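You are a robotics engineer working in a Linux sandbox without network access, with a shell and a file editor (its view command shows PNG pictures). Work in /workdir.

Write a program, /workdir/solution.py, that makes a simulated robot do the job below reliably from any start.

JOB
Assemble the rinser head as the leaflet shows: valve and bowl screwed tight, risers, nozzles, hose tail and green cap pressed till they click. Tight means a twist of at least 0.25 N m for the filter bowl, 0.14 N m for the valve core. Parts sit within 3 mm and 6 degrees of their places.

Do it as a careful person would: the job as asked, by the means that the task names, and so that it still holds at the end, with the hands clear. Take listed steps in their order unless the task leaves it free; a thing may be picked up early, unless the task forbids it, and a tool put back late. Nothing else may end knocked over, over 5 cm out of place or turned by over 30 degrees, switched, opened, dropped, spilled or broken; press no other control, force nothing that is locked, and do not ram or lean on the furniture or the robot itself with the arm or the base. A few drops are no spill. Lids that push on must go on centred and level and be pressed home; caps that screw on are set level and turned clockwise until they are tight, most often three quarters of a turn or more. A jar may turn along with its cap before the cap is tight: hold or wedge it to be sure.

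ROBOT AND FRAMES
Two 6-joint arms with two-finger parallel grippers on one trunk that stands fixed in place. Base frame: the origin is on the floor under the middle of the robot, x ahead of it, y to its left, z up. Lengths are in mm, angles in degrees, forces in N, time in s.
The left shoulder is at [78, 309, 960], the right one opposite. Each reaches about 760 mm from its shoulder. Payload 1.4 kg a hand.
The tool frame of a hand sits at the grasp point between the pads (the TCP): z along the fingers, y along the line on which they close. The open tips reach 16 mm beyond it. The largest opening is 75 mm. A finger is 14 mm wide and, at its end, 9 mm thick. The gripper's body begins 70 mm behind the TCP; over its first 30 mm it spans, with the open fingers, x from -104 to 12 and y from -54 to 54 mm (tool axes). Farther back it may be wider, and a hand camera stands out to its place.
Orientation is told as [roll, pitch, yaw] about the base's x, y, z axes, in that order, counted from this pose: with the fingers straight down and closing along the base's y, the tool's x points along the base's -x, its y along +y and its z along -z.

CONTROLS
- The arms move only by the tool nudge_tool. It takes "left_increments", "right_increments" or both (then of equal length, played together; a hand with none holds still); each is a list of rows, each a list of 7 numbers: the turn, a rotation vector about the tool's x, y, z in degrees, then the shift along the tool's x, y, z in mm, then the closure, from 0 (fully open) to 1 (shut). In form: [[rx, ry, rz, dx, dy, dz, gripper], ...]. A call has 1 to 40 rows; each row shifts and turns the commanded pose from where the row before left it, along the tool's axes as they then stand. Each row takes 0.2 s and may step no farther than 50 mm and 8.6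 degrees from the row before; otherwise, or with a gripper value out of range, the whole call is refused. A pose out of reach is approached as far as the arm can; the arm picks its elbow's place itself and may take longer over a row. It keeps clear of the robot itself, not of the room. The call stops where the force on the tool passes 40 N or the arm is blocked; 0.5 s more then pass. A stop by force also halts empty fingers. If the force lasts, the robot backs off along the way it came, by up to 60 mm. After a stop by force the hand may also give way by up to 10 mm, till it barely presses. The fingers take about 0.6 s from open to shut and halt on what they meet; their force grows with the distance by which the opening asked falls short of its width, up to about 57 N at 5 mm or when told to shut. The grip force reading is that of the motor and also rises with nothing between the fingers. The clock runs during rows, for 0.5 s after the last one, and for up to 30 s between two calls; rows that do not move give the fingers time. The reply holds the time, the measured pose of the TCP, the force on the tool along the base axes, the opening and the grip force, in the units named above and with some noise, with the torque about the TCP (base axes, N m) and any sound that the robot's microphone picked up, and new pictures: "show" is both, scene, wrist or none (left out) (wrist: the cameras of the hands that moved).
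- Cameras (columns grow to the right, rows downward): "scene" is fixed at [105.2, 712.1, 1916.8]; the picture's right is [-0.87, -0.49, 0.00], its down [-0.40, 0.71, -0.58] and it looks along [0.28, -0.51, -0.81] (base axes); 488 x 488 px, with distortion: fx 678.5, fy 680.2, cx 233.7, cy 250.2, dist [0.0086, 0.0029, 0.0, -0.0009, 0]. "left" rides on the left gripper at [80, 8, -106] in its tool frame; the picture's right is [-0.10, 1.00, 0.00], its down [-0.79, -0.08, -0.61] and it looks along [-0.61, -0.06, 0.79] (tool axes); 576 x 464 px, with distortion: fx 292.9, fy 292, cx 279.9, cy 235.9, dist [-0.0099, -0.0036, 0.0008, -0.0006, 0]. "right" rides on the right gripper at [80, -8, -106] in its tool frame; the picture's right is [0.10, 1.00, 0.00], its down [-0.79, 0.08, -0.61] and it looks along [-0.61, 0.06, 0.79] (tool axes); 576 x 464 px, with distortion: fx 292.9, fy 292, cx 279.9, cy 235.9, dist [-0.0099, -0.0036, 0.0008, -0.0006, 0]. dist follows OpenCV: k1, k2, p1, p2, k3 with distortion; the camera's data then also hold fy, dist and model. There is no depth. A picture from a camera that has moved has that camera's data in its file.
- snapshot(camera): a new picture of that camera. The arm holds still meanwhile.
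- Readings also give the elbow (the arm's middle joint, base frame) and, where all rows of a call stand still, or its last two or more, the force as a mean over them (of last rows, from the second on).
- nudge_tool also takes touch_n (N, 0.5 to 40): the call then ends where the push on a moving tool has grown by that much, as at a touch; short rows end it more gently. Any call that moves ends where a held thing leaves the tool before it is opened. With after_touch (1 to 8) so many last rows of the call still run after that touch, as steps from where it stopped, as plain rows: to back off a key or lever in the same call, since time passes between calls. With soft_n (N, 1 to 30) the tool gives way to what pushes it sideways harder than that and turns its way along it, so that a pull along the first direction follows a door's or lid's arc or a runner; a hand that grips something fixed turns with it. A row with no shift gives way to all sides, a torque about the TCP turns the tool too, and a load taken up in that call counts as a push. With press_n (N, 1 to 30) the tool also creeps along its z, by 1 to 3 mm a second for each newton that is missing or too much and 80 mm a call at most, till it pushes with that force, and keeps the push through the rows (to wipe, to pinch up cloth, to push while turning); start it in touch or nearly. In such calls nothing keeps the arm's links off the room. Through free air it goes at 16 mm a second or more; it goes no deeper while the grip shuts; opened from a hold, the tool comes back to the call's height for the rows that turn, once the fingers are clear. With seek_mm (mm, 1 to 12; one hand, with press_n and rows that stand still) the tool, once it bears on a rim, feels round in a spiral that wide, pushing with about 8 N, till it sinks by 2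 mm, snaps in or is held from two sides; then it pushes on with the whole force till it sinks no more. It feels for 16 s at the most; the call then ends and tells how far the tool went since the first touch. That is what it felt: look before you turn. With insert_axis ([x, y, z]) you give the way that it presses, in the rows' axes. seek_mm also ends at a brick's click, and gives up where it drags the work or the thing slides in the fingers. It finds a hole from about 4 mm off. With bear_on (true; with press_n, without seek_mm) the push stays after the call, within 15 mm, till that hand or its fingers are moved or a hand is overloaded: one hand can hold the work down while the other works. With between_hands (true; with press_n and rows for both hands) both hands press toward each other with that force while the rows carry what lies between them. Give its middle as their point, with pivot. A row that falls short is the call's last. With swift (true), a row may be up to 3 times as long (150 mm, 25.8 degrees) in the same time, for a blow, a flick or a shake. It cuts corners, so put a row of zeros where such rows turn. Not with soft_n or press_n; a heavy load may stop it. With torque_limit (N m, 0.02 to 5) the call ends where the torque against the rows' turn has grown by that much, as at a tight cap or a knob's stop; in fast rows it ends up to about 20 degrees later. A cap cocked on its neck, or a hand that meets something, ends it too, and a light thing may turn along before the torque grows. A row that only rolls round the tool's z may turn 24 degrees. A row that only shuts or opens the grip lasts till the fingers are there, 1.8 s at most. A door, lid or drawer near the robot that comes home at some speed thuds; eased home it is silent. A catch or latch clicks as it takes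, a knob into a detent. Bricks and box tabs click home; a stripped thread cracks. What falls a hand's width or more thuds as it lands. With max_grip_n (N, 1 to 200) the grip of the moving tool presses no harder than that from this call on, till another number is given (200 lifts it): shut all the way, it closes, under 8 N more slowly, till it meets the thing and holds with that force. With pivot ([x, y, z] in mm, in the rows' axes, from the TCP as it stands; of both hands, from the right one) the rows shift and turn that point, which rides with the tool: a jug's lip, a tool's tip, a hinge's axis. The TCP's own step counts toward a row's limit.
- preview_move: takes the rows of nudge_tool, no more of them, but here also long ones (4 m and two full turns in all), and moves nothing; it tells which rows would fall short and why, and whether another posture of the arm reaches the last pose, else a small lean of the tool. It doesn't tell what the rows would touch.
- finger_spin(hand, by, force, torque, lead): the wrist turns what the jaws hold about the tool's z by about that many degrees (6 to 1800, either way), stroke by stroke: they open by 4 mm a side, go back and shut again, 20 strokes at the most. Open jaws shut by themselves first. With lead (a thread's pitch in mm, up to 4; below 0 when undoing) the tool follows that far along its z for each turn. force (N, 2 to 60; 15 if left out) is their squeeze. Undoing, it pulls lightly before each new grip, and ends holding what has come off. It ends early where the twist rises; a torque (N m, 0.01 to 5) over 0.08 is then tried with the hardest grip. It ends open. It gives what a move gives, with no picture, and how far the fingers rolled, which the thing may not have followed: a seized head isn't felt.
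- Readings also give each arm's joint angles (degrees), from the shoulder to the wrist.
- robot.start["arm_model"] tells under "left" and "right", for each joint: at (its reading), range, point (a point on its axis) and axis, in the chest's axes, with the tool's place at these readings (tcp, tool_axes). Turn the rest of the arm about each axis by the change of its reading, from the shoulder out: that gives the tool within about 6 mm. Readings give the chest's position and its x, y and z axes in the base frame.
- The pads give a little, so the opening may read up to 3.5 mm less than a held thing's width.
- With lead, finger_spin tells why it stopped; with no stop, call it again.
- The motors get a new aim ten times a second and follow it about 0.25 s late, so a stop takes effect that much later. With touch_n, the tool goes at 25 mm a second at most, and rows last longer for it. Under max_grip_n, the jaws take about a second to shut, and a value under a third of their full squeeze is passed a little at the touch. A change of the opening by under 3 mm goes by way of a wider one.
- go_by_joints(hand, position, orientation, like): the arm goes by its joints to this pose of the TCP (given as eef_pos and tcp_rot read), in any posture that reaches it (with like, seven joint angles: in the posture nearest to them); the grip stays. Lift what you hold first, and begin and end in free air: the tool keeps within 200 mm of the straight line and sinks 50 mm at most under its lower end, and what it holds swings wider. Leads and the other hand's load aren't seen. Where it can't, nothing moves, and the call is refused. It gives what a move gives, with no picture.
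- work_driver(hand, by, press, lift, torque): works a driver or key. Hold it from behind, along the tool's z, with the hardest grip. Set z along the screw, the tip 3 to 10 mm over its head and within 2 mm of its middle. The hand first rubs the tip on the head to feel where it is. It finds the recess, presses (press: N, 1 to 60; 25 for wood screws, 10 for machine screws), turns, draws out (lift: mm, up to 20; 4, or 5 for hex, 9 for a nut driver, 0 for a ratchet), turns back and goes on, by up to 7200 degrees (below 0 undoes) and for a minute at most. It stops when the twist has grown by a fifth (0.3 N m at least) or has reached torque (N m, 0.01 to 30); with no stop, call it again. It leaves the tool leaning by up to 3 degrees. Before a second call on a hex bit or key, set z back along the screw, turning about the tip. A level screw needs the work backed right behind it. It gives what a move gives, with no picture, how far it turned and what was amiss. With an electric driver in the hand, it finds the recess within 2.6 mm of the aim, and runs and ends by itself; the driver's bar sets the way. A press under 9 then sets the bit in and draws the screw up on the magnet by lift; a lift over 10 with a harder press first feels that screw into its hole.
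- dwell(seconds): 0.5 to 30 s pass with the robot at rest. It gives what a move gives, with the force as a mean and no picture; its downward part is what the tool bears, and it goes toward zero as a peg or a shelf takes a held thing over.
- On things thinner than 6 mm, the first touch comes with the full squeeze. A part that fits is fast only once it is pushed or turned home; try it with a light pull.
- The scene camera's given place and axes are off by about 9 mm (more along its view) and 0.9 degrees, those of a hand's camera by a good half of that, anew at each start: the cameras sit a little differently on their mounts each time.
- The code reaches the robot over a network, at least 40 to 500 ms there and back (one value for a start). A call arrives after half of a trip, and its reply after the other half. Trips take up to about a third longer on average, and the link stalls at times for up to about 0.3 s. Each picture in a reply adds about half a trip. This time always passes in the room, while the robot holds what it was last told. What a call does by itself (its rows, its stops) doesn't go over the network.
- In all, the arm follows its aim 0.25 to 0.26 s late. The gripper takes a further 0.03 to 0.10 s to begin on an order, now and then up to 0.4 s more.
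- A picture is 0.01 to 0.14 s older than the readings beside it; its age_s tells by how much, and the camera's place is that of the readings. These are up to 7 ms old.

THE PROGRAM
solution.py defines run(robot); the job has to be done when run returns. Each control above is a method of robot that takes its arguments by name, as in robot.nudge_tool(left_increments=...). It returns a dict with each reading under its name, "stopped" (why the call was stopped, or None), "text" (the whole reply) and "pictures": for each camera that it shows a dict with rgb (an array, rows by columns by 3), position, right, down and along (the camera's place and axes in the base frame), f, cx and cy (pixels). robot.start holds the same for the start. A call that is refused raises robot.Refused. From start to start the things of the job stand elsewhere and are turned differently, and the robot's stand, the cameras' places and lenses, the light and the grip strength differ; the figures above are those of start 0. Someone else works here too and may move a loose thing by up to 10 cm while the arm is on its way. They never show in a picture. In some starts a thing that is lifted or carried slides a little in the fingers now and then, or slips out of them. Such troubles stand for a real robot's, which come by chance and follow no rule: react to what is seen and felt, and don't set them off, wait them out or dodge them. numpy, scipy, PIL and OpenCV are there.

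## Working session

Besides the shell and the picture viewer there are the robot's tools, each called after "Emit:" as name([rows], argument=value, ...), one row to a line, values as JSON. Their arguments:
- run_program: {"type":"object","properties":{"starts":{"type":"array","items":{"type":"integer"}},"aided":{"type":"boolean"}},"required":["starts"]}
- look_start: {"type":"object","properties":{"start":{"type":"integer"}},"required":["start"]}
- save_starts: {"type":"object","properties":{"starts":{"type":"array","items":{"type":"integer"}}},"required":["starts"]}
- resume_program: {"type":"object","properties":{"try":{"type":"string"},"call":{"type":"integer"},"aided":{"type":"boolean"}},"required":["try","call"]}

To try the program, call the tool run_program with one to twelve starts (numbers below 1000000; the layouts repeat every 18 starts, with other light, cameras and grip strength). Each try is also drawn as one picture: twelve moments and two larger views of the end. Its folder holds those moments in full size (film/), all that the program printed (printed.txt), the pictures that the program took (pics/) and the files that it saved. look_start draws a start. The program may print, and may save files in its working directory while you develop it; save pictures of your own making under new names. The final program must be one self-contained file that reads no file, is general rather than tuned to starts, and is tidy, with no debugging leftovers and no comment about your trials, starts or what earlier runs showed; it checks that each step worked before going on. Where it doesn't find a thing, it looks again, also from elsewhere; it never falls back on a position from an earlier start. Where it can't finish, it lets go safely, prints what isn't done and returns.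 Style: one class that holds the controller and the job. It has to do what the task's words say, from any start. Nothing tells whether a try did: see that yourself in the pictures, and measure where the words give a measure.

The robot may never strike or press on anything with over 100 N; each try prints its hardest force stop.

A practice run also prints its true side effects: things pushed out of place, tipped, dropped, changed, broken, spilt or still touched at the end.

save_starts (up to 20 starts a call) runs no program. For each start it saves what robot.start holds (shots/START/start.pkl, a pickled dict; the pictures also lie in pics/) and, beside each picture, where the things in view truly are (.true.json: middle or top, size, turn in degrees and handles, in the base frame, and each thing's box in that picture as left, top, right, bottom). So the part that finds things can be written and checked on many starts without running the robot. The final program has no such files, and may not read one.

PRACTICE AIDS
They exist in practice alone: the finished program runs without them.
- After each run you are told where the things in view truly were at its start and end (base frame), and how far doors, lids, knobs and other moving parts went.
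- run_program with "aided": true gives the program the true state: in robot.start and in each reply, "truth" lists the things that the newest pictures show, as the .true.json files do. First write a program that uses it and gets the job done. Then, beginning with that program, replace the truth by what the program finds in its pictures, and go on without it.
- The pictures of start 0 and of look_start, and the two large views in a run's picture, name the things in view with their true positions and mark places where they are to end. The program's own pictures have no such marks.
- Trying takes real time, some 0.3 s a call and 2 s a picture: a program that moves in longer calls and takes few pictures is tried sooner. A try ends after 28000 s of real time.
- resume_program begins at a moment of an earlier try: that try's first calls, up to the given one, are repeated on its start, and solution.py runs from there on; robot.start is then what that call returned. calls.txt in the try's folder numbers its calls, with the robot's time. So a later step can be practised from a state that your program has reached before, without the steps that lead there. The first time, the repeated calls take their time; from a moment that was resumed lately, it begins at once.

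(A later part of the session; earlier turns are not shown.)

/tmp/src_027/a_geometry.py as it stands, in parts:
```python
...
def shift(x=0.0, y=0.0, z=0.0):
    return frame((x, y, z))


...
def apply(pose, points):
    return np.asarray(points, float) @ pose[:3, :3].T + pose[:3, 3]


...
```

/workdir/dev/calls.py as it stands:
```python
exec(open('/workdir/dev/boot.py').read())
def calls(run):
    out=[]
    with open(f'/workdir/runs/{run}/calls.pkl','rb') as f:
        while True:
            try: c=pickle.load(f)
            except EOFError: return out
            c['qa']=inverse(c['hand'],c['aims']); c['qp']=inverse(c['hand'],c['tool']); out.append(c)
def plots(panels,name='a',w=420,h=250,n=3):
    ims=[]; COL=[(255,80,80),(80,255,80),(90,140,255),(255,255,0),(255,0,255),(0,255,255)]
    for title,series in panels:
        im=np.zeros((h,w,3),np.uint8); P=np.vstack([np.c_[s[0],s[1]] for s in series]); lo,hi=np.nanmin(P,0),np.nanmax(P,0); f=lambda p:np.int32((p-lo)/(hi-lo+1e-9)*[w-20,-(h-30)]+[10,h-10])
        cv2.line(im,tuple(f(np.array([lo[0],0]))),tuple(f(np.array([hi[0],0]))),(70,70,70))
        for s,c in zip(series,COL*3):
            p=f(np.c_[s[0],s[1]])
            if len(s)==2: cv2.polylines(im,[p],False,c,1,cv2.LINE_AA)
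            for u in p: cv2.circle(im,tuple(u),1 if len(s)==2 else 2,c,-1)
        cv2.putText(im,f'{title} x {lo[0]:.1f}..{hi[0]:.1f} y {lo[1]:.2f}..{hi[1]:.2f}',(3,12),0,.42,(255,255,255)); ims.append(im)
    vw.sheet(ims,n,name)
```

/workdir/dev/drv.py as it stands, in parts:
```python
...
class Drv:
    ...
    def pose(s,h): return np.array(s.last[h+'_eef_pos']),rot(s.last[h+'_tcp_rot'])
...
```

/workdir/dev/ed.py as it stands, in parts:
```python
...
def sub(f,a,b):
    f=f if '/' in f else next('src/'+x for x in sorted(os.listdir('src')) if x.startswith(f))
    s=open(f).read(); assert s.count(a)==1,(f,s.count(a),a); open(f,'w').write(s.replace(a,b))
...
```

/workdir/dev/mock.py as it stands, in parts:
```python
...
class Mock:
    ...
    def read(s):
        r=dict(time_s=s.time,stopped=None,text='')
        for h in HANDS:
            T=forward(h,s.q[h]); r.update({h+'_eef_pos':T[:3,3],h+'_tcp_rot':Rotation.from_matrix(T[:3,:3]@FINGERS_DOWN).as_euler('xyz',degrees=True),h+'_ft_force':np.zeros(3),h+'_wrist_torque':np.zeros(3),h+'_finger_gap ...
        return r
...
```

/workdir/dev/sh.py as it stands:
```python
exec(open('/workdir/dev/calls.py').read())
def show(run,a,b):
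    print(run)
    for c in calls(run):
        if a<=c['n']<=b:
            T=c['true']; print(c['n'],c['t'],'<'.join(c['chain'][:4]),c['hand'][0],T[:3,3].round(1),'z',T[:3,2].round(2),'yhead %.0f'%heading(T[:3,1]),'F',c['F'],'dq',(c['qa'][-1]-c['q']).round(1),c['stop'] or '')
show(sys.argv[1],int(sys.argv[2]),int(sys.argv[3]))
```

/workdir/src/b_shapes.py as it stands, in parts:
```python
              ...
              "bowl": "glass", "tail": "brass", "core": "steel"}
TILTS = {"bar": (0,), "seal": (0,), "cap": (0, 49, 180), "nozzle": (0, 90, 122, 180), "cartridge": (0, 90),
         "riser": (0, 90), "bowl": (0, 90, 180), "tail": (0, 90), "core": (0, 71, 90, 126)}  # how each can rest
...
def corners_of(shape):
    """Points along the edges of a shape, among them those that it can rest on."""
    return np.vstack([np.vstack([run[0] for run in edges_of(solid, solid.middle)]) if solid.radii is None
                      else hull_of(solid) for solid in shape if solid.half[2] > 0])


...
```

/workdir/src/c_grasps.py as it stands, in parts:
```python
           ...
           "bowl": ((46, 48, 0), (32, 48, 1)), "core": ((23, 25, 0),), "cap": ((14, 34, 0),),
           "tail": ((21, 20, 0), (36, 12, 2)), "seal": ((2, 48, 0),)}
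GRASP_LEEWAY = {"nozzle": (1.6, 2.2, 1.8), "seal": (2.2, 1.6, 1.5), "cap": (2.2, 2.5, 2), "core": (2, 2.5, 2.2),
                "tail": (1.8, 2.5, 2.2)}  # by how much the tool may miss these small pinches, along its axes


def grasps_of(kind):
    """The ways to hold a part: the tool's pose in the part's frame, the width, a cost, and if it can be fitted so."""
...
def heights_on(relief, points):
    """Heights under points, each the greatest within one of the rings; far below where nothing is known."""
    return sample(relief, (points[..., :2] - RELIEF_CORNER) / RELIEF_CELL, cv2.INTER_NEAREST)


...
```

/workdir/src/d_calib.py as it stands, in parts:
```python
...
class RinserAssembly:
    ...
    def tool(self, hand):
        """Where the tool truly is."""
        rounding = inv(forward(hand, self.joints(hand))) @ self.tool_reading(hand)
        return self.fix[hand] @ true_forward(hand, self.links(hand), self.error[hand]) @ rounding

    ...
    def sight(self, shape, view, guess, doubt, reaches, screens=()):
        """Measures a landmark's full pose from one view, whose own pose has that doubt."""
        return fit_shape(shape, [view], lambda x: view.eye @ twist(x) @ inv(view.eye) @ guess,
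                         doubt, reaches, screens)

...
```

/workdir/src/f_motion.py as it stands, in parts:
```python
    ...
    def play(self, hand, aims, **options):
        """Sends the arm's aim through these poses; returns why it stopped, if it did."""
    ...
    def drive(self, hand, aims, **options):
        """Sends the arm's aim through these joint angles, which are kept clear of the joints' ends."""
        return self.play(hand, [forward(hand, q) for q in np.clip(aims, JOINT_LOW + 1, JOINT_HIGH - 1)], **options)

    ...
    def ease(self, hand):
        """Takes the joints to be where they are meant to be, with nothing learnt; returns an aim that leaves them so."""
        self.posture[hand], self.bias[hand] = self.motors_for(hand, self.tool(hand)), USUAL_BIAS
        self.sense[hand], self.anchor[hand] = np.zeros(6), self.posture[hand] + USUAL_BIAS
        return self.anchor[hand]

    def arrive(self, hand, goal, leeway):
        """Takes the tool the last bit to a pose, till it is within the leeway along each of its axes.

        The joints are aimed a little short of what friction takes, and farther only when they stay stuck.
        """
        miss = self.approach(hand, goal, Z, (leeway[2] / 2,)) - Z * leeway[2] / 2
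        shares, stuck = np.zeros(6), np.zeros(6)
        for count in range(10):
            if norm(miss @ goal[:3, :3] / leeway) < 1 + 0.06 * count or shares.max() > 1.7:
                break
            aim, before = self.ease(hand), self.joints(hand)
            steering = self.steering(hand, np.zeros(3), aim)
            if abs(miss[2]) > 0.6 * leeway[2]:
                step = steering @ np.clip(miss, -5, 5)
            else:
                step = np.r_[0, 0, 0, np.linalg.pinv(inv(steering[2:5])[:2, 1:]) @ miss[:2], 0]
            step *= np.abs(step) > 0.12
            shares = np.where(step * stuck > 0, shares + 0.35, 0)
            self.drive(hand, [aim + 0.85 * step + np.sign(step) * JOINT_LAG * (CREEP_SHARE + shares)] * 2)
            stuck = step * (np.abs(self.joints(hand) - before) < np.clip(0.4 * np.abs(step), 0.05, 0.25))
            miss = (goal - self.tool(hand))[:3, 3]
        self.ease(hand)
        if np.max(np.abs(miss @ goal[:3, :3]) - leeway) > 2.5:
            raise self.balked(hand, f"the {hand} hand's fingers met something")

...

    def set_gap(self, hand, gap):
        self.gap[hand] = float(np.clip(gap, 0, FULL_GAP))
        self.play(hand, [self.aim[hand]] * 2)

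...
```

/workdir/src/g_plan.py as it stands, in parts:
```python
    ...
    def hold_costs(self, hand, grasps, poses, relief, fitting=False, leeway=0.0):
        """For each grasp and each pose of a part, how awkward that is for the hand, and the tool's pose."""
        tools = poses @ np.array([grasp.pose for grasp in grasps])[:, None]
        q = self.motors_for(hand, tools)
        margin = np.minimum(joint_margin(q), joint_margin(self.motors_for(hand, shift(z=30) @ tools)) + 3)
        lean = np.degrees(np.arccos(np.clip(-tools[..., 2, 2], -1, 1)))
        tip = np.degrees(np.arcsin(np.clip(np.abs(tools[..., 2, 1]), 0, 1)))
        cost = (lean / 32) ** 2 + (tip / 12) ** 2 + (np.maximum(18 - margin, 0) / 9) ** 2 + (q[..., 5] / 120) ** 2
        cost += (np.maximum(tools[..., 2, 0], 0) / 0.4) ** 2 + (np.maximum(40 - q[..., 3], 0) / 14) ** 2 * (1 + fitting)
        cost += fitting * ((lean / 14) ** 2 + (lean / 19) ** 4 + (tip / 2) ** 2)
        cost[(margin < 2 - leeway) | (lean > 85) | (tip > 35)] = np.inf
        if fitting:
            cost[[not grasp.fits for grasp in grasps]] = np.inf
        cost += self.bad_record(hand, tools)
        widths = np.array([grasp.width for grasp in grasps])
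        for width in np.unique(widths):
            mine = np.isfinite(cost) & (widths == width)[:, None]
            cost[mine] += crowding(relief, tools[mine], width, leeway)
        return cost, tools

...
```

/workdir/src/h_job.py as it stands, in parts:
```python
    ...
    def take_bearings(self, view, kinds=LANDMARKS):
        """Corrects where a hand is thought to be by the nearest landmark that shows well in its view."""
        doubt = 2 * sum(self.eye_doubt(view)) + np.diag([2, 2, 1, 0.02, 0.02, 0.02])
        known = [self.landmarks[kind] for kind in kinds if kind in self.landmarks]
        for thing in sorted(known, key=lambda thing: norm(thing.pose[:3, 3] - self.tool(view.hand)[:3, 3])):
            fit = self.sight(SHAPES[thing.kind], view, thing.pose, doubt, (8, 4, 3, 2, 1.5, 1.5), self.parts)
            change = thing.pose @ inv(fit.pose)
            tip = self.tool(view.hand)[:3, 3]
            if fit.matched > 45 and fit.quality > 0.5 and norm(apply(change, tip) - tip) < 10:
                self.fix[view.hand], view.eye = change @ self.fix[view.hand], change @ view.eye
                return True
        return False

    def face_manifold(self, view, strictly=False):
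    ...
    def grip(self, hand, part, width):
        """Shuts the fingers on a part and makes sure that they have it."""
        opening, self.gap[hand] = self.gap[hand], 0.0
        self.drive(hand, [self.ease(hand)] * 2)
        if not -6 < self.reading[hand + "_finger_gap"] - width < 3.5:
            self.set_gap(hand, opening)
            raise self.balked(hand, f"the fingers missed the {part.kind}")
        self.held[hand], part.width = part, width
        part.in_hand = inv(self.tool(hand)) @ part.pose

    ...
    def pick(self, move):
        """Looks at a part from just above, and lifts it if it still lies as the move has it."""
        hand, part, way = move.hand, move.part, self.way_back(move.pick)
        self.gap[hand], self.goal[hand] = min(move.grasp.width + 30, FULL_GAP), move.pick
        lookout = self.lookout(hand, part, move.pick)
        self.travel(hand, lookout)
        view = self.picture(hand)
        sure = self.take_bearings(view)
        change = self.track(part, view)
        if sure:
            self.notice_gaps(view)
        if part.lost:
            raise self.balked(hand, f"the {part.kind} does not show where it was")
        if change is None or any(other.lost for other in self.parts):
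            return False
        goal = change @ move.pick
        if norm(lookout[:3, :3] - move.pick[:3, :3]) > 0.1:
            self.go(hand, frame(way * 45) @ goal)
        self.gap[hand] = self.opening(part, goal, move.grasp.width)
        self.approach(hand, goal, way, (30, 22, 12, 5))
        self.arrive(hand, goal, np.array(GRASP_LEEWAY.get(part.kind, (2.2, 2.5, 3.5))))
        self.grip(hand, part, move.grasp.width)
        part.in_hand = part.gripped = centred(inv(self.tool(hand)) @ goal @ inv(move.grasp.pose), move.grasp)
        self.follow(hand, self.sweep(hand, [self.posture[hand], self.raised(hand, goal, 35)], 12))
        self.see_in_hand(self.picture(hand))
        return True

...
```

```bash
cd /workdir; export OMP_NUM_THREADS=1 OPENBLAS_NUM_THREADS=1; python3 dev/sh.py 029_start11 203 212; python3 dev/sh.py 029_start11 243 252;  cat dev/mysheet.py; cat > dev/pv.py <<'E'
import cv2,numpy as np,sys,glob
fs=[]
for a in sys.argv[1:]:
    if ':' in a:
        r,ns=a.split(':'); r=r.replace('_','_start')
        for n in ns.split(','): fs+=sorted(glob.glob(f'/workdir/runs/{r}/my/{int(n):04d}_*.jpg'))[:1]
    else: fs.append(a)
ims=[cv2.resize(cv2.imread(f),(576,464),interpolation=cv2.INTER_AREA) for f in fs]
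k=min(3,len(ims)); ims+=[np.zeros_like(ims[0])]*(-len(ims)%k)
cv2.imwrite('/workdir/v/a.png',np.vstack([np.hstack(ims[i:i+k]) for i in range(0,len(ims),k)]))
E
python3 dev/pv.py 029_11:203,243,267
```

```text
029_start11
203 377.9 still_view<picture<picture<pick r [511.5   3.  838.1] z [ 0.12 -0.06 -0.99] yhead -120 F [-1.7, -1.9, 0.0] dq [ 0.2  0.1  1.2 -1.1  0.5 -0.3] 
204 381.3 drive<follow<approach<pick r [512.7   3.9 811.1] z [ 0.1  -0.07 -0.99] yhead -119 F [-2.5, -2.3, 0.3] dq [ 0.2  0.9 -0.6  0.1 -0.3 -0.2] 
205 382.6 drive<follow<approach<pick r [516.5   2.8 803.4] z [ 0.11 -0.08 -0.99] yhead -119 F [-0.4, -0.2, 0.6] dq [ 0.1  0.2  0.8 -0.6  0.6  0. ] 
206 383.9 drive<follow<approach<pick r [516.5  -0.3 788.6] z [ 0.12 -0.09 -0.99] yhead -119 F [1.6, 1.1, -0.6] dq [ 0.1  0.3 -0.1 -0.   0.6  0. ] 
207 385.2 drive<follow<approach<pick r [517.5   1.3 783.5] z [ 0.13 -0.08 -0.99] yhead -119 F [0.0, -0.5, 0.6] dq [-0.   0.1 -0.1  0.1  0.4  0. ] 
208 386.4 drive<follow<approach<arrive r [518.4   2.1 783.5] z [ 0.13 -0.08 -0.99] yhead -119 F [1.1, 1.6, -0.2] dq [ 0.   0.2  0.6 -0.5  0.6  0. ] 
209 387.5 drive<arrive<arrive<pick r [517.9   1.3 780.1] z [ 0.13 -0.08 -0.99] yhead -119 F [0.0, 0.5, 0.0] dq [ 0.  -0.2  0.5 -0.3  0.6  0.1] 
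210 388.6 drive<grip<pick<advance r [516.7   0.8 780.2] z [ 0.12 -0.08 -0.99] yhead -119 F [-2.4, -2.5, 0.1] dq [ 0.  -0.2  0.  -0.3 -0.   0. ] 
211 389.9 set_gap<grip<pick<advance r [517.3   1.  780.6] z [ 0.13 -0.08 -0.99] yhead -119 F [1.6, -0.2, -0.5] dq [ 0.  -0.1  0.  -0.1 -0.   0. ] 
212 395.0 drive<follow<go<travel r [ 390.7 -132.4  945.4] z [ 0.23  0.12 -0.97] yhead 117 F [2.0, 0.5, 0.1] dq [-0.3 -1.   0.8 -0.5 -0.4  0.5] 
029_start11
243 452.0 still_view<picture<picture<pick r [510.8  -5.6 832.6] z [ 0.24  0.14 -0.96] yhead 120 F [1.0, 0.2, 0.1] dq [ 0.2  1.5 -1.3  0.8  0.3  0.4] 
244 455.9 drive<follow<approach<pick r [508.9  -5.6 804.4] z [ 0.23  0.13 -0.97] yhead 120 F [-0.2, 0.3, 0.9] dq [ 0.2  0.5  1.2 -0.9 -0.5  0.4] 
245 457.2 drive<follow<approach<pick r [511.8  -4.7 787.7] z [ 0.24  0.13 -0.96] yhead 120 F [0.4, 0.0, 0.3] dq [ 0.1  0.7 -0.7  0.1  0.2  0.3] 
246 458.6 drive<follow<approach<pick r [515.8  -1.7 781.8] z [ 0.26  0.15 -0.95] yhead 120 F [1.3, 0.8, 0.8] dq [ 0.   1.1 -1.7  1.2  0.2  0.2] 
247 459.9 drive<follow<approach<pick r [513.9  -5.7 769.3] z [ 0.22  0.12 -0.97] yhead 120 F [-2.5, -2.1, -0.6] dq [ 0.1  1.4 -1.6  0.7  0.1  0.2] 
248 461.0 drive<follow<approach<arrive r [519.    1.  775.7] z [ 0.23  0.15 -0.96] yhead 120 F [-3.2, -2.2, 0.3] dq [ 0.1 -0.2  1.  -1.1 -0.2  0.2] 
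249 462.1 drive<arrive<arrive<pick r [516.3   0.8 774.8] z [ 0.22  0.14 -0.97] yhead 120 F [-1.6, -1.3, 0.8] dq [-0.1  0.3  0.7 -0.2  0.3  0. ] 
250 463.2 drive<arrive<arrive<pick r [515.8  -1.9 773.8] z [ 0.22  0.13 -0.97] yhead 120 F [-2.9, -2.5, 0.3] dq [-0.  -0.2  1.6 -1.   0.3 -0. ] 
251 464.3 drive<arrive<arrive<pick r [513.   -5.1 769.3] z [ 0.21  0.12 -0.97] yhead 120 F [-2.5, -1.5, 1.1] dq [ 0.1  0.3  0.4 -0.4  0.  -0. ] 
252 465.4 drive<arrive<arrive<pick r [512.6  -2.8 769.3] z [ 0.21  0.12 -0.97] yhead 120 F [-0.3, -0.1, 0.6] dq [-0.1  0.2  0.3 -0.3 -0.5  0. ] 
"usage: mysheet.py RUN pattern [n] : sheet of crops of my shots, with and without overlay"
exec(open('/workdir/dev/boot.py').read())
import re
def sheet_of(files,name,w=130,z=2.4,n=4,plain=True):
    ims=[]
    for f in files:
        v,things=load_shot(f); k,P=things[0]; c=apply(P,Z*HEIGHT[k]/2); lab=f.split('/')[-3][-7:]+' '+os.path.basename(f)[:-4]
        if plain: ims.append(overlay(v,[],z,(c,w),1.3,lab))
        ims.append(overlay(v,things,z,(c,w),1.3,None if plain else lab))
    vw.sheet(ims,n,name)
if __name__=='__main__':
    a=sys.argv[1:]; files=[f for f in sorted(glob.glob(f'/workdir/runs/{a[0]}/my/*.pkl')) if re.search(a[1],f)][:int(a[2]) if len(a)>2 else 6]
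    sheet_of(files,'a',*( [int(a[3]),312/int(a[3])] if len(a)>3 else []))
```

View /workdir/v/a.png

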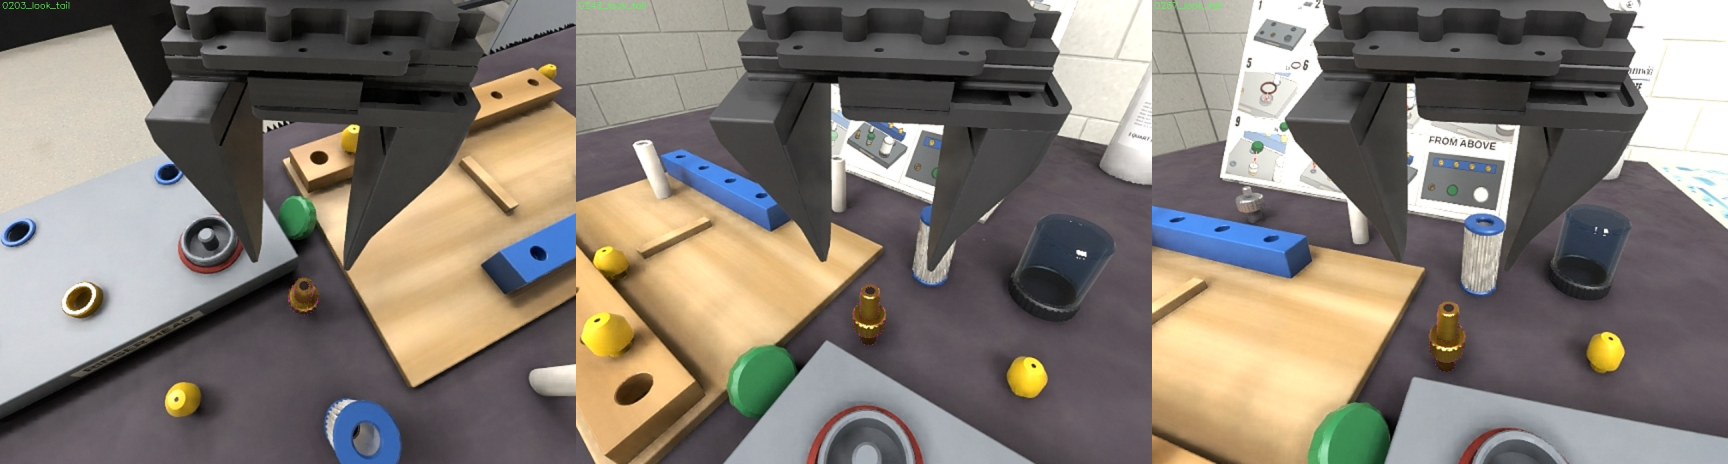

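```bash
cd /workdir; export OMP_NUM_THREADS=1 OPENBLAS_NUM_THREADS=1; sed -n 18,32p runs/029_start11/log.txt | cut -c1-170; python3 dev/sh.py 029_start11 113 129 | cut -c1-140; sed -n 1,22p runs/029_start10/log.txt | cut -c1-190; ls runs/029_start11/my | grep jpg | sed -n 5,12p | tr '\n' ' '; ls runs/029_start10/my | grep jpg | head -4
```

```text
  bearings True [1.4 2.5 0.2]
  ## track nozzle err [ 0.8 -0.6 -0. ] tilt 90.0/90 yaw -1.0 [102.3 -99.4 -28.1] [-4.  -1.5 -0.1] same
  arrive 7 [-2. -0.6 2.]
  ## held nozzle err [ 1.1 -0.3 -0. ] tilt 91.6/92 yaw 0.0 [ 101.2 -100.3    3.9] d [-0.1  0.1 -0.1 -0. ] q 0.82 s 1.62
  ## held nozzle err [-2.6 -4.5  1. ] tilt 0.0/1 yaw -76.0  d [-0.1 -0.1  0.2 -0.1] q 0.72 s 0.93
  bearings True [-0.3  1.4 -0.6]
CHECKPOINT step 10 call 143
MOVE seal left final -0 > 0 cost 8 t 268.6
  bearings True [0.6 1.6 1.7]
  ## track seal err [-0.2 -0.6  0.7] tilt 0.0/0 yaw -90.0  [-0.2 -0.   0.5] same
  arrive 1 [-0.7 0.8 0.]
  ## held seal err [ 0.3 -0.7  0.3] tilt 1.5/3 yaw -90.0  d [ 1.1 -0.1 -0.5 -0.3] q 0.72 s 1.64
  ## held seal err [ 0.4 -5.3  2.2] tilt 0.5/2 yaw -30.0 [ 70.6 -37.   39.3] d [ 0.4  0.1 -0.5 -0.1] q 0.66 s 1.61
  bearings True [-0.2  5.1 -1.3]
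  ## held seal err [-0.3  1.1 -0.5] tilt 0.7/3 yaw -29.0 [ 68.7 -35.9  14.3] d [-0.2 -0.   0.2  0. ] q 0.76 s 1.71
029_start11
113 223.9 drive<follow<go<travel l [522.3  32.5 817.7] z [ 0.   -0.5  -0.87] yhead 180 F [-2.1, 1.0, -0.1] dq [ 0.1  0.7  0.1 -0.9 -0.6  0.5
115 225.7 still_view<picture<picture<pick l [522.6  32.1 818. ] z [ 0.01 -0.5  -0.87] yhead 180 F [-1.4, 0.8, 0.2] dq [ 0.1  0.7  0.1 -0.7 -
116 229.2 drive<follow<approach<pick l [516.8  18.6 791.7] z [ 0.   -0.5  -0.87] yhead 180 F [-2.3, 0.6, 1.1] dq [ 0.2  1.2  0.  -0.1  0.2 -
117 230.5 drive<follow<approach<pick l [518.2  11.1 788.5] z [ 0.01 -0.5  -0.86] yhead 180 F [-1.7, 0.8, 0.6] dq [ 0.2  1.1 -0.7 -0.4  0.1  
118 231.8 drive<follow<approach<pick l [518.9   3.3 779.4] z [ 0.03 -0.5  -0.86] yhead 179 F [-0.5, 1.2, 0.6] dq [ 0.2  0.9 -0.4 -0.4  0.2  
119 233.1 drive<follow<approach<pick l [515.7   1.  768.6] z [ 0.01 -0.46 -0.89] yhead 180 F [-2.4, 1.6, 0.4] dq [ 0.2  1.  -0.8  0.4  0.1  
120 234.4 drive<follow<approach<arrive l [515.8   0.5 761.5] z [ 0.03 -0.48 -0.88] yhead 180 F [1.9, -0.2, 2.0] dq [ 0.1  0.1  0.6 -0.8 -0.5
121 235.6 drive<arrive<arrive<pick l [514.5  -0.5 761.7] z [ 0.03 -0.48 -0.88] yhead 180 F [-0.1, 0.2, 2.4] dq [-0.1  0.1  0.  -0.4  0.5 -0.
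122 236.8 drive<arrive<arrive<pick l [514.3  -1.  762. ] z [ 0.03 -0.48 -0.88] yhead 180 F [1.5, -0.6, 1.3] dq [-0.1 -0.   0.4 -0.7  1.  -0.
123 237.9 drive<arrive<arrive<pick l [514.3  -0.8 761.6] z [ 0.03 -0.47 -0.88] yhead 180 F [1.8, 0.2, 1.1] dq [-0.  -0.3  0.7 -1.   1.5  0. 
124 238.9 drive<arrive<arrive<pick l [515.1   0.4 761.7] z [ 0.04 -0.47 -0.88] yhead 180 F [1.0, 0.2, 1.4] dq [ 0.1 -0.2  0.4 -0.8  1.6 -0.1
125 240.1 drive<arrive<arrive<pick l [514.9  -0.2 762. ] z [ 0.04 -0.48 -0.88] yhead 180 F [1.2, 0.1, 2.2] dq [-0.1 -0.   0.5 -0.9  1.4 -0. 
126 241.2 drive<arrive<arrive<pick l [514.9   0.1 761.8] z [ 0.04 -0.47 -0.88] yhead 180 F [-0.3, -0.2, 1.9] dq [-0.  -0.1  0.8 -1.2  1.6  0
127 242.2 drive<grip<pick<advance l [514.    0.5 761.8] z [ 0.04 -0.47 -0.88] yhead 180 F [-1.3, 0.4, -0.3] dq [-0.  -0.1 -0.  -0.2  0.1  0.
128 243.7 drive<follow<pick<advance l [516.6   0.5 793.2] z [-0.   -0.5  -0.87] yhead 179 F [-1.7, -0.1, -0.9] dq [-0.3 -1.  -0.8  0.9 -0.6 
129 244.6 still_view<picture<picture<pick l [516.7   0.6 793.4] z [-0.   -0.5  -0.87] yhead 179 F [-0.6, 0.6, -0.8] dq [-0.3 -1.  -0.7  0.9 
FOUND 13 [('bar', 5), ('nozzle', 180), ('cartridge', 90), ('bowl', 90)]
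CHECKPOINT survey call 49
MOVE nozzle right to [412.  39. 791.] -38 > -38 cost 91 t 101.3
  bearings False [0. 0. 0.]
  ## track nozzle err [-0.7  3.3 -0.6] tilt 180.0/180 yaw -106.0  [-0.5  3.9 -0.6] same
  MISS [-16.42  -7.35 -19.77] q [ 28.   73.9  33.8  31.3 105.9  25.7] post [ 27.71  75.11  33.33  35.68 104.51  25.75] F [3.4, 1.4, 4.9]
SETBACK the right hand met something | advance pick approach learn learn t 114.4
MOVE nozzle right to [412.  39. 791.] -38 > -38 cost 93 t 114.4
  bearings False [0. 0. 0.]
  ## track nozzle err [-2.3  2.5 -0.6] tilt 180.0/180 yaw -106.0  [-1.5 -0.7 -0. ] same
  MISS [-13.56  -8.8  -27.13] q [25.2 68.3 45.9 22.2 90.6  6.7] post [25.23 71.16 43.82 26.63 91.2   7.24] F [-1.3, 1.4, 4.1]
SETBACK the right hand met something | advance pick approach learn learn t 127.5
MOVE nozzle right to [412.  39. 791.] -38 > -38 cost 98 t 127.5
  bearings False [0. 0. 0.]
  ## track nozzle err [-0.6  3.7 -0.2] tilt 180.0/180 yaw -106.0  [1.6 1.2 0.4] same
  arrive 2 [0.8 1.8 0.4]
  ## held nozzle err [ 0.5  2.4 -0.2] tilt 178.5/179 yaw -105.0  d [-2.7 -0.2 -1.3  0.5] q 0.45 s 1.18
  ## held nozzle err [-3.5  4.3  1.5] tilt 179.2/180 yaw 4.0  d [ 0.1  0.4 -0.3  0.4] q 0.54 s 1.11
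  bearings True [ 3.4 -3.5 -2. ]
MOVE nozzle right to [463. -13. 758.] -60 > 31 cost 76 t 168.2
  lookout 24 59
  bearings True [ 2.4 -4.4 -2.9]
0096_held_nozzle.jpg 0099_held_nozzle.jpg 0115_look_nozzle.jpg 0129_held_nozzle.jpg 0132_held_nozzle.jpg 0146_look_seal.jpg 0154_held_seal.jpg 0157_held_seal.jpg 0052_look_nozzle.jpg
0057_look_nozzle.jpg
0063_look_nozzle.jpg
0072_held_nozzle.jpg
```

```bash
cd /workdir; python3 dev/pv.py 029_11:115,129 029_10:52,57,63,72; python3 dev/moved.py 029_start11 | cut -c1-200; python3 dev/moved.py 029_start10 | cut -c1-200
```

```text
11: 115-129 cap[-12,-24,-6]t48
10: 52-57 bowl[14,2,0]; 57-63 bowl[3,0,0]; 63-72 bowl[1,-2,0]; 309-319 seal[9,0,0]
```

View /workdir/v/a.png

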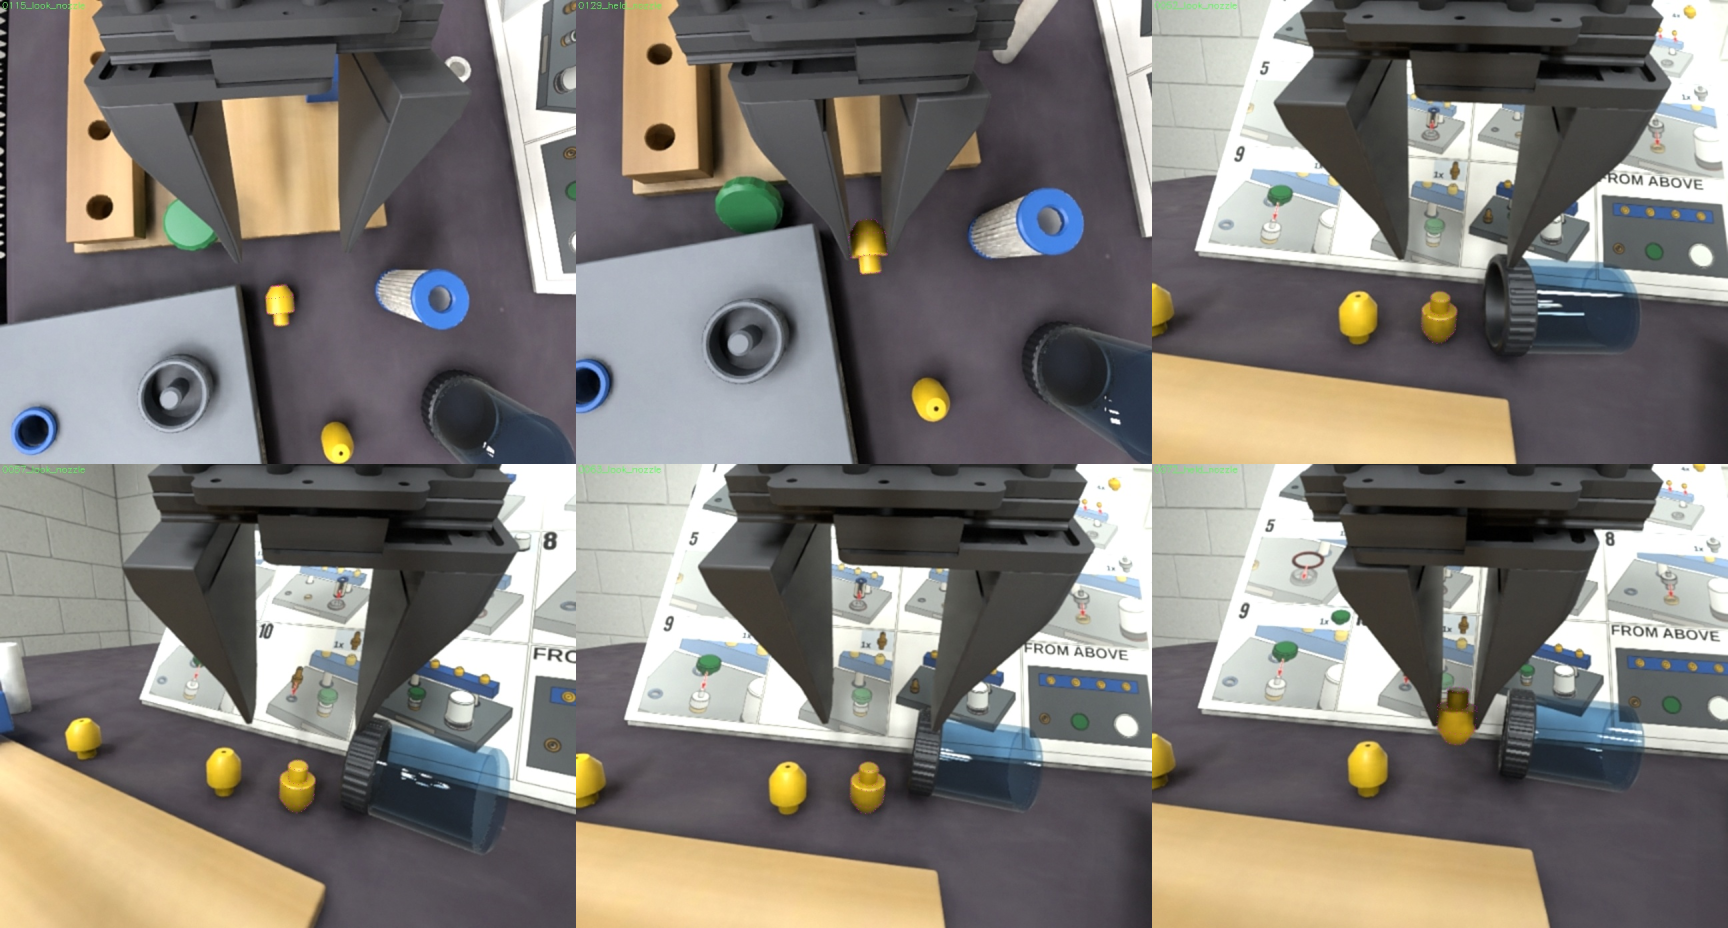

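```bash
cd /workdir; cat src/e_find.py; grep -n "CORNERS =" -B3 -A3 src/b_shapes.py; grep -n -B3 -A6 "nobear" runs/029_start2/log.txt | head; ls runs/029_start2/my | grep nobear; grep -B6 "not where it was" runs/029_start2/log.txt | cut -c1-170
```

```text
    # ------------------------------------------------------------ finding the parts

    def things(self, but=()):
        return [thing for thing in [*self.landmarks.values(), *self.parts] if all(thing is not b for b in but)]

    def loose(self):
        return [part for part in self.parts if part.seat is None]

    def fitted(self):
        return [part for part in self.parts if part.seat is not None]

    def far_side(self):
        """How far ahead the bench is known to be clear of the leaflet's stand."""
        return max([FAR_SIDE, *(apply(part.pose, CORNERS[part.kind])[:, 0].max() + 12 for part in self.loose())])

    def floor_under(self, points):
        """Height of the table, the board or the manifold under each point."""
        floor = np.full(points.shape[:-1], TABLE)
        for thing in self.landmarks.values():
            local = apply(inv(thing.pose), points)
            for solid in (s for s in SHAPES[thing.kind] if s.radii is None):
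                over = (np.abs(local - solid.middle)[..., :2] < solid.half[:2] - 1).all(-1)
                floor = np.where(over, np.maximum(floor, TABLE + solid.middle[2] + solid.half[2]), floor)
        return floor

    def rested(self, kind, poses):
        """The poses, raised or lowered till the part touches what is beneath it, though not by its very rim."""
        points = CORNERS[kind] @ np.swapaxes(poses[..., :3, :3], -1, -2) + poses[..., None, :3, 3]
        outward = (points - points.mean(-2, keepdims=True)) * [1, 1, 0]
        points, poses = points - unit(outward) * np.minimum(norm(outward, axis=-1, keepdims=True), 3.5), poses.copy()
        poses[..., 2, 3] += (self.floor_under(points) - points[..., 2]).max(-1)
        return poses

    def likely_spots(self, kind, views, count, near, within):
        """Places on the bench where the views agree on a part's colour, the likeliest first."""
        cell = 4.0
        xs, ys = (np.arange(low + 8, high - 8, cell) for low, high in BENCH.T)
        if near is None:
            xs = xs[xs < FAR_SIDE]
        else:
            xs, ys = xs[np.abs(xs - near[0]) < within + 30], ys[np.abs(ys - near[1]) < within + 30]
        grid = np.stack(np.meshgrid(xs, ys, TABLE), -1)[:, :, 0]
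        grid[..., 2] = self.floor_under(grid)
        votes = 0
        for height in {min(RADIUS[kind], HEIGHT[kind] / 2), HEIGHT[kind] / 2}:
            points, total, seen = grid + Z * height, 0, 0.5
            for view in views:
                pixels = pixels_of(view, points)
                weight = sample(view.bench, pixels, cv2.INTER_NEAREST) * (300 / norm(points - view.eye[:3, 3], axis=-1))
                total, seen = total + weight * share_of(view, COLOUR[KEY_COLOUR[kind]], pixels), seen + weight
            level = total / seen
            for thing in self.things():
                if thing.kind != "board":
                    level[distance_to(SHAPES[thing.kind], apply(inv(thing.pose), points)) < 4] = 0
            votes = np.maximum(votes, level)
        blur = (0.8 if kind == "seal" else 0.35) * SIZE[kind] / cell
        votes = cv2.GaussianBlur(votes ** 2, (0, 0), blur) - 0.8 * cv2.GaussianBlur(votes ** 2, (0, 0), 2.5 * blur)
        peaks = (votes == cv2.dilate(votes, np.ones((5, 5)))) & (votes > 0.008) & (inland_at(self.inland, grid) > 3)
        if near is not None:
            peaks &= norm(grid[..., :2] - near[:2], axis=-1) < within
        return grid[peaks][np.argsort(-votes[peaks])[:count]]

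    def best_views(self, views, point, count):
        """The views that show a point and its surroundings best."""
        def worth(view):
            pixels = pixels_of(view, point + 15 * ring(8))
            return sample(view.bench, pixels, cv2.INTER_NEAREST).mean() / norm(point - view.eye[:3, 3])

        return [view for view in sorted(views, key=worth, reverse=True)[:count] if worth(view) > 0]

    def refined(self, kind, pose, views, screens, lean=0.0):
        """A resting part fitted to its edges near a pose, free to lean by about so much."""
        def fitted(pose, reaches):
            for rounds in (reaches[:-2], reaches[-2:]):
                pose = pose if lean else self.rested(kind, pose)
                middle = apply(pose, Z * HEIGHT[kind] / 2)
                fit = fit_shape(SHAPES[kind], views, lambda x: frame(middle) @ twist(x) @ frame(-middle) @ pose,
                                [6, 6, 3 if lean else 1.2, lean + 0.01, lean + 0.01, 10], rounds, screens)
                pose = fit.pose
            return rated(kind, fit, views, screens)

        fits = [fitted(pose, (9, 4, 3, 2, 1.5))]
        if kind in SHINY:
            middle, span = apply(pose, Z * HEIGHT[kind] / 2), np.arange(-9, 9.1, 1.2)
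            places = np.array([frame(middle + [dx, dy, 0]) for dx in span for dy in span])
            rows = [places @ turn(Z * yaw) @ frame(-middle) @ pose for yaw in ((0,) if pose[2, 2] > 0.99 else (-9, 0, 9))]
            fits.append(fitted(np.concatenate(rows)[match_map(kind, rows, views, screens).argmax()], (3, 2, 1.5)))
        fit = max(fits, key=lambda fit: fit.score)
        score = fit.score + (0.4 * jet_shown(fit.pose, views) if kind == "nozzle" else 0)
        return Record(kind=kind, pose=fit.pose, seat=None, lost=False, net=fit.net, score=score)

    def screens_near(self, spot, size, but):
        return [thing for thing in self.things(but)
                if thing.kind != "board" and norm(middle_of(thing) - spot) < SIZE[thing.kind] + size + 60]

    def identify(self, kind, views, spot, but=(), tilts=None):
        """The pose near a spot in which a part of this kind suits the views best, or None."""
        views, screens = self.best_views(views, spot + Z * 10, 4), self.screens_near(spot, SIZE[kind], but)
        steps = np.arange(-3, 4) * np.clip(SIZE[kind] / 8, 3, 6)
        places = np.array([frame(spot + [dx, dy, 0]) for dx in steps for dy in steps])
        tries = []
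        for tilt in (tilts or TILTS[kind]) if views else ():
            yaws = range(0, 180, 6) if kind == "bar" else range(0, 360, 20) if tilt % 180 else (0,)
            for yaw in yaws[:len(yaws) // 2] if tilt == 90 and kind in BOTH_WAYS_UP else yaws:
                poses = self.rested(kind, places @ turn(Z * yaw) @ turn(Y * tilt) @ shift(z=-HEIGHT[kind] / 2))
                net = colour_match(kind, poses, views, screens)[0]
                tries.append((net.max(), tilt, poses[net.argmax()]))
        tries.sort(key=lambda attempt: -attempt[0])
        chosen = []
        for net, tilt, pose in tries:
            alike = [angle_between(pose[:3, 2], other[:3, 2]) for other_tilt, other in chosen if other_tilt == tilt]
            if net > 0.5 * tries[0][0] > 0 and len(alike) < 2 and min(alike, default=180) > 70:
                chosen.append((tilt, pose))
        fits = [self.refined(kind, pose, views, screens) for _, pose in chosen]
        most = max([fit.net for fit in fits] + [1])
        best = max(fits, key=lambda fit: fit.score + 0.5 * fit.net / most + 0.05 * fit.pose[2, 2], default=None)
        if best and (tilts or kind != "seal"):
            leaning = self.refined(kind, best.pose, views, screens, 2.5 if kind == "bar" else 6)
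            if leaning.score > best.score + 0.12 and angle_between(leaning.pose[:3, 2], best.pose[:3, 2]) > 1.5:
                return leaning
        return best

    def search(self, kind, views, count, near=None, within=np.inf, tilts=None):
        """Up to so many loose parts of a kind, apart from those already known."""
        fits, found, least = [], [], LEAST_SCORE.get(kind, 0.9)
        for spot in self.likely_spots(kind, views, count + (3 if tilts else 8), near, within):
            fits += [fit for fit in [self.identify(kind, views, spot, (), tilts)] if fit and fit.score > least]
            found = []
            for fit in sorted(fits, key=lambda fit: -fit.score):
                points = apply(fit.pose, SKIN[kind].points)
                others = [thing for thing in self.things() + found if thing.kind != "board"]
                if all(np.mean(distance_to(SHAPES[o.kind], apply(inv(o.pose), points)) < 1) < 0.12 for o in others):
                    found.append(fit)
            if sum(fit.score > least + 0.35 for fit in found) >= count:
                break
        return found[:count]
184-
185-
186-SKIN = {kind: skin_of(SHAPES[kind], 200) for kind in PARTS}
187:CORNERS = {kind: corners_of(SHAPES[kind]) for kind in PARTS}
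188-
189-# One finger at no opening, in the tool's frame: its outer edge nearest the camera, its inner edge farthest from it.
190-FINGER_OUTER = np.array([[6.8, 2.5, 13.9], [7.2, 7.1, -13.5], [8.5, 21.6, -52.0], [5.8, 23.7, -66.2]])
0119_nobear.jpg
0119_nobear.pkl
  bearings True [0.2 0.6 0.9]
  ## track seal err [-0.6 -0.5  0.9] tilt 0.0/0 yaw -90.0  [-0.4 -0.1  0.7] same
  arrive 4 [-0.1 -1.  1.4]
  ## held seal err [-1.4 -0.5  0.8] tilt 1.2/1 yaw -89.0  d [ 0.2  0.   0.1 -0. ] q 0.82 s 1.78
  ## held seal err [ 0.9 -5.7  3.1] tilt 1.8/3 yaw 121.0 [ 75.8 -44.2  23.3] d [-0.6 -0.2  0.2  0.7] q 0.84 s 1.69
  bearings False [0. 0. 0.]
SETBACK the manifold is not where it was | advance fit enter line_up face_manifold t 245.0
```

```bash
cd /workdir; export OMP_NUM_THREADS=1 OPENBLAS_NUM_THREADS=1; cp -r src /tmp/src_029; cat dev/ed.py; sed -n '/^def corners_of/,/^$/p' src/b_shapes.py; grep -n "CORNERS" src/*.py | cut -c1-150
```

```text
import os; os.chdir('/workdir')
def sub(f,a,b):
    f=f if '/' in f else next('src/'+x for x in sorted(os.listdir('src')) if x.startswith(f))
    s=open(f).read(); assert s.count(a)==1,(f,s.count(a),a); open(f,'w').write(s.replace(a,b))
def between(f,a,b,new):
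    f=f if '/' in f else next('src/'+x for x in sorted(os.listdir('src')) if x.startswith(f))
    s=open(f).read(); i=s.index(a); j=s.index(b,i+1) if b else len(s); open(f,'w').write(s[:i]+new+s[j:])
def corners_of(shape):
    """Points along the edges of a shape, among them those that it can rest on."""
    return np.vstack([np.vstack([run[0] for run in edges_of(solid, solid.middle)]) if solid.radii is None
                      else hull_of(solid) for solid in shape if solid.half[2] > 0])

src/b_shapes.py:187:CORNERS = {kind: corners_of(SHAPES[kind]) for kind in PARTS}
src/c_grasps.py:76:        across = apply(inv(tool), CORNERS[part.kind])[:, 1]
src/e_find.py:14:        return max([FAR_SIDE, *(apply(part.pose, CORNERS[part.kind])[:, 0].max() + 12 for part in self.loose())])
src/e_find.py:28:        points = CORNERS[kind] @ np.swapaxes(poses[..., :3, :3], -1, -2) + poses[..., None, :3, 3]
src/f_motion.py:194:            points = np.vstack([points, apply(part.in_hand, CORNERS[part.kind][::4])])
src/g_plan.py:49:        return [pose for pose in places if heights_on(relief, apply(pose, CORNERS[kind]))[:, 2].max() < RACK_TOP + 1]
src/g_plan.py:62:            cover = apply(axes, CORNERS[kind][::3])
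src/g_plan.py:64:                feet = apply(axes, CORNERS[kind][::3] * [0.4, 1, 1])
```

```bash
cd /workdir; export OMP_NUM_THREADS=1 OPENBLAS_NUM_THREADS=1; cat > /tmp/e1.py <<'E'
exec(open('/workdir/dev/ed.py').read())
sub('c_grasps','''"tail": ((21, 20, 0), (36, 12, 2)), "seal"''','''"tail": ((21, 20, 0),), "seal"''')
sub('c_grasps','''  # by how much the tool may miss these small pinches, along its axes
''','''  # by how much the tool may miss these small pinches, along its axes
BITE = {"seal": 1.2}  # how much deeper the fingers aim where the thin ring would flip out from their very tips
SQUEEZE = {"seal": 20}  # N
''')
sub('b_shapes','TILTS = {"bar": (0,), "seal": (0,),','TILTS = {"bar": (0,), "seal": (0, 90),')
sub('b_shapes','''CORNERS = {kind: corners_of(SHAPES[kind]) for kind in PARTS}
''','''CORNERS = {kind: corners_of(SHAPES[kind]) for kind in PARTS}
BULK = {kind: np.vstack([CORNERS[kind][::3], Z * HEIGHT[kind] / 2]) for kind in PARTS}
''')
sub('g_plan','heights_on(relief, apply(pose, CORNERS[kind]))[:, 2]','heights_on(relief, apply(pose, BULK[kind]))[:, 2]')
sub('g_plan','cover = apply(axes, CORNERS[kind][::3])','cover = apply(axes, BULK[kind])')
sub('g_plan','feet = apply(axes, CORNERS[kind][::3] * [0.4, 1, 1])','feet = apply(axes, BULK[kind] * [0.4, 1, 1])')
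sub('g_plan','''        cost += fitting * ((lean''','''        cost += (np.maximum(58 - q[..., 2], 0) / 11) ** 2  # a stretched arm comes to rest less surely
        cost += fitting * ((lean''')
sub('h_job','''        opening, self.gap[hand] = self.gap[hand], 0.0
        self.drive(hand, [self.ease(hand)] * 2)
''','''        opening = self.gap[hand]
        self.set_gap(hand, 0, max_grip_n=SQUEEZE.get(part.kind, 200))
''')
sub('h_job','self.arrive(hand, goal, np.array(GRASP_LEEWAY','self.arrive(hand, shift(z=-BITE.get(part.kind, 0)) @ goal, np.array(GRASP_LEEWAY')
sub('f_motion','''    def set_gap(self, hand, gap):
        self.gap[hand] = float(np.clip(gap, 0, FULL_GAP))
        self.play(hand, [self.aim[hand]] * 2)''','''    def set_gap(self, hand, gap, **options):
        self.gap[hand] = float(np.clip(gap, 0, FULL_GAP))
        self.play(hand, [self.aim[hand]] * 2, **options)''')
sub('f_motion','''        for count in range(10):
            if norm(miss @ goal[:3, :3] / leeway) < 1 + 0.06 * count''','''        for count in range(14):
            if norm(miss @ goal[:3, :3] / leeway) < 1 + 0.06 * count''')
sub('h_job','''        for thing in sorted(known, key=lambda thing: norm(thing.pose[:3, 3] - self.tool(view.hand)[:3, 3])):
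            fit = self.sight(SHAPES[thing.kind], view, thing.pose, doubt, (8, 4, 3, 2, 1.5, 1.5), self.parts)
            change = thing.pose @ inv(fit.pose)
            tip = self.tool(view.hand)[:3, 3]
''','''        tip = self.tool(view.hand)[:3, 3]
        known.sort(key=lambda thing: norm(thing.pose[:3, 3] - tip))
        for reaches, thing in itertools.product(((8,), (18, 11, 7)), known):
            fit = self.sight(SHAPES[thing.kind], view, thing.pose, doubt, (*reaches, 4, 3, 2, 1.5, 1.5), self.parts)
            change = thing.pose @ inv(fit.pose)
''')
E
python3 /tmp/e1.py; sed -n 76,177p src/d_calib.py
```

```text
    def know_camera(self, views):
        """Learns a hand camera's seat and colour cast from its first raw views."""
        hand, first = views[0].hand, views[0].on_tool
        self.mount_told[hand] = first @ twist(np.mean([untwist(inv(first) @ view.on_tool) for view in views], 0))
        self.mount_seen[hand] = fit_mount(views, self.mount_told[hand])
        self.error[hand][9:] = self.mount_seen[hand][0]
        for view in views:
            view.eye, view.clear = self.eye_of(view), clear_of_gripper(view, self.mount(hand))
        self.cloth[hand] = np.median([c for c in map(cloth_colour, views) if c is not None], 0)
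        self.adjust()

    def adjust(self):
        """One least-squares step for both arms' errors and the landmarks' poses, from all sightings."""
        size = 15 * len(HANDS) + 3 * len(LANDMARKS)
        information, pull = np.eye(size) * 1e-4, np.zeros(size)
        for k, hand in enumerate(HANDS):
            arm, seat = slice(15 * k, 15 * k + 9), slice(15 * k + 9, 15 * k + 15)
            seen, weight = self.mount_seen.get(hand, (np.zeros(6), np.eye(6)))
            information[arm, arm] += error_prior(hand)
            information[seat, seat] += weight
            pull[arm] -= error_prior(hand) @ self.error[hand][:9]
            pull[seat] -= weight @ (self.error[hand][9:] - seen)
        for sighting in self.sightings:
            def miss(change):
                pose = self.landmarks[sighting.kind].pose @ planar(*change[15:17], 0, change[17])
                return untwist(inv(self.eye_of(sighting.view, change[:15])) @ pose @ inv(sighting.pose))

            now, slopes = slopes_of(miss, 18)
            play = slopes[:, :6] * JOINT_PLAY
            weight = inv(sighting.doubt + play @ play.T + SIGHT_DOUBT)
            if sighting.weighed:
                weight /= max(1, now @ weight @ now / 12)
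            sighting.weighed = True
            index = np.r_[15 * HANDS.index(sighting.view.hand) + np.arange(15),
                          30 + 3 * LANDMARKS.index(sighting.kind) + np.arange(3)]
            information[np.ix_(index, index)] += slopes.T @ weight @ slopes
            pull[index] -= slopes.T @ weight @ now
        doubt = inv(information)
        step = doubt @ pull
        for k, hand in enumerate(HANDS):
            mine = slice(15 * k, 15 * k + 15)
            self.error[hand], self.error_doubt[hand] = self.error[hand] + step[mine], doubt[mine, mine]
        for kind, (x, y, yaw) in zip(LANDMARKS, step[30:].reshape(-1, 3)):
            if kind in self.landmarks:
                self.landmarks[kind].pose = self.landmarks[kind].pose @ planar(x, y, 0, yaw)

    def sight(self, shape, view, guess, doubt, reaches, screens=()):
        """Measures a landmark's full pose from one view, whose own pose has that doubt."""
        return fit_shape(shape, [view], lambda x: view.eye @ twist(x) @ inv(view.eye) @ guess,
                         doubt, reaches, screens)

    def add_sighting(self, kind, view):
        """Looks for a landmark in a view, and improves the calibration if it shows well."""
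        view.eye, known = self.eye_of(view), self.landmarks.get(kind)
        doubt = 4 * sum(self.eye_doubt(view))
        if known and np.trace(doubt[3:, 3:]) < 4:
            guesses = [known.pose]
        else:
            guesses = search_flat(kind, view, known and known.pose)
        guesses = [pose for pose in guesses if marks_shown(kind, view, pose) >= 4]
        doubt = doubt + np.diag([9, 9, 9, 0.1, 0.1, 0.1])
        fits = [(self.sight(SHAPES[kind], view, pose, doubt, (14, 7, 4, 3, 2)), pose) for pose in guesses]
        if not fits:
            return
        fit, guess = max(fits, key=lambda pair: pair[0].matched)
        fit = self.sight(SHAPES[kind], view, fit.pose, [20, 20, 20, 4, 4, 4], (1.5, 1.5))
        if fit.matched > 60 and fit.quality > 0.45:
            self.landmarks.setdefault(kind, Record(kind=kind, pose=guess, lost=False))
            self.sightings.append(Record(view=view, kind=kind, pose=inv(view.eye) @ fit.pose, doubt=fit.doubt,
                                         weighed=False))
            self.adjust()

    def calibrate(self, views):
        """Finds the manifold and the board in the views and learns from them where the hands truly are."""
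        def coverage(pair):
            slab = SHAPES[pair[0]][0]
            share = plan_view(pair[1], slab.colour, TABLE + slab.middle[2] + slab.half[2], 8.0)[1]
            return cv2.blur(share, (33, 33)).max() / slab.half[0] / slab.half[1]

        for kind, view in sorted(itertools.product(LANDMARKS, views), key=coverage, reverse=True):
            self.add_sighting(kind, view)
        self.adjust()
        for view in views:
            view.eye = self.eye_of(view)
            information, pull = inv(self.eye_doubt(view)[1]), np.zeros(6)
            for sighting in (s for s in self.sightings if s.view is view):
                weight = inv(sighting.doubt + SIGHT_DOUBT)
                information += weight
                pull += weight @ untwist(inv(view.eye) @ self.landmarks[sighting.kind].pose @ inv(sighting.pose))
            view.eye = view.eye @ twist(np.linalg.solve(information, pull))
        self.map_table(views)

    def map_table(self, views):
        """Maps the table's outline from where the views agree on the cloth."""
        cloth, seen = np.sum([plan_view(view, "cloth", TABLE, 4.0)[1:] for view in views], 0)
        cloth = cv2.morphologyEx(np.uint8(cloth > 0.75 * seen), cv2.MORPH_OPEN, np.ones((5, 5)))
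        table = cv2.fillConvexPoly(np.uint8(seen == 0), cv2.convexHull(cv2.findNonZero(cloth)), 1)
        self.inland = 4 * cv2.distanceTransform(table, cv2.DIST_L2, 3)
        for view in views:
            view.bench = over_bench(view, self.inland)
```

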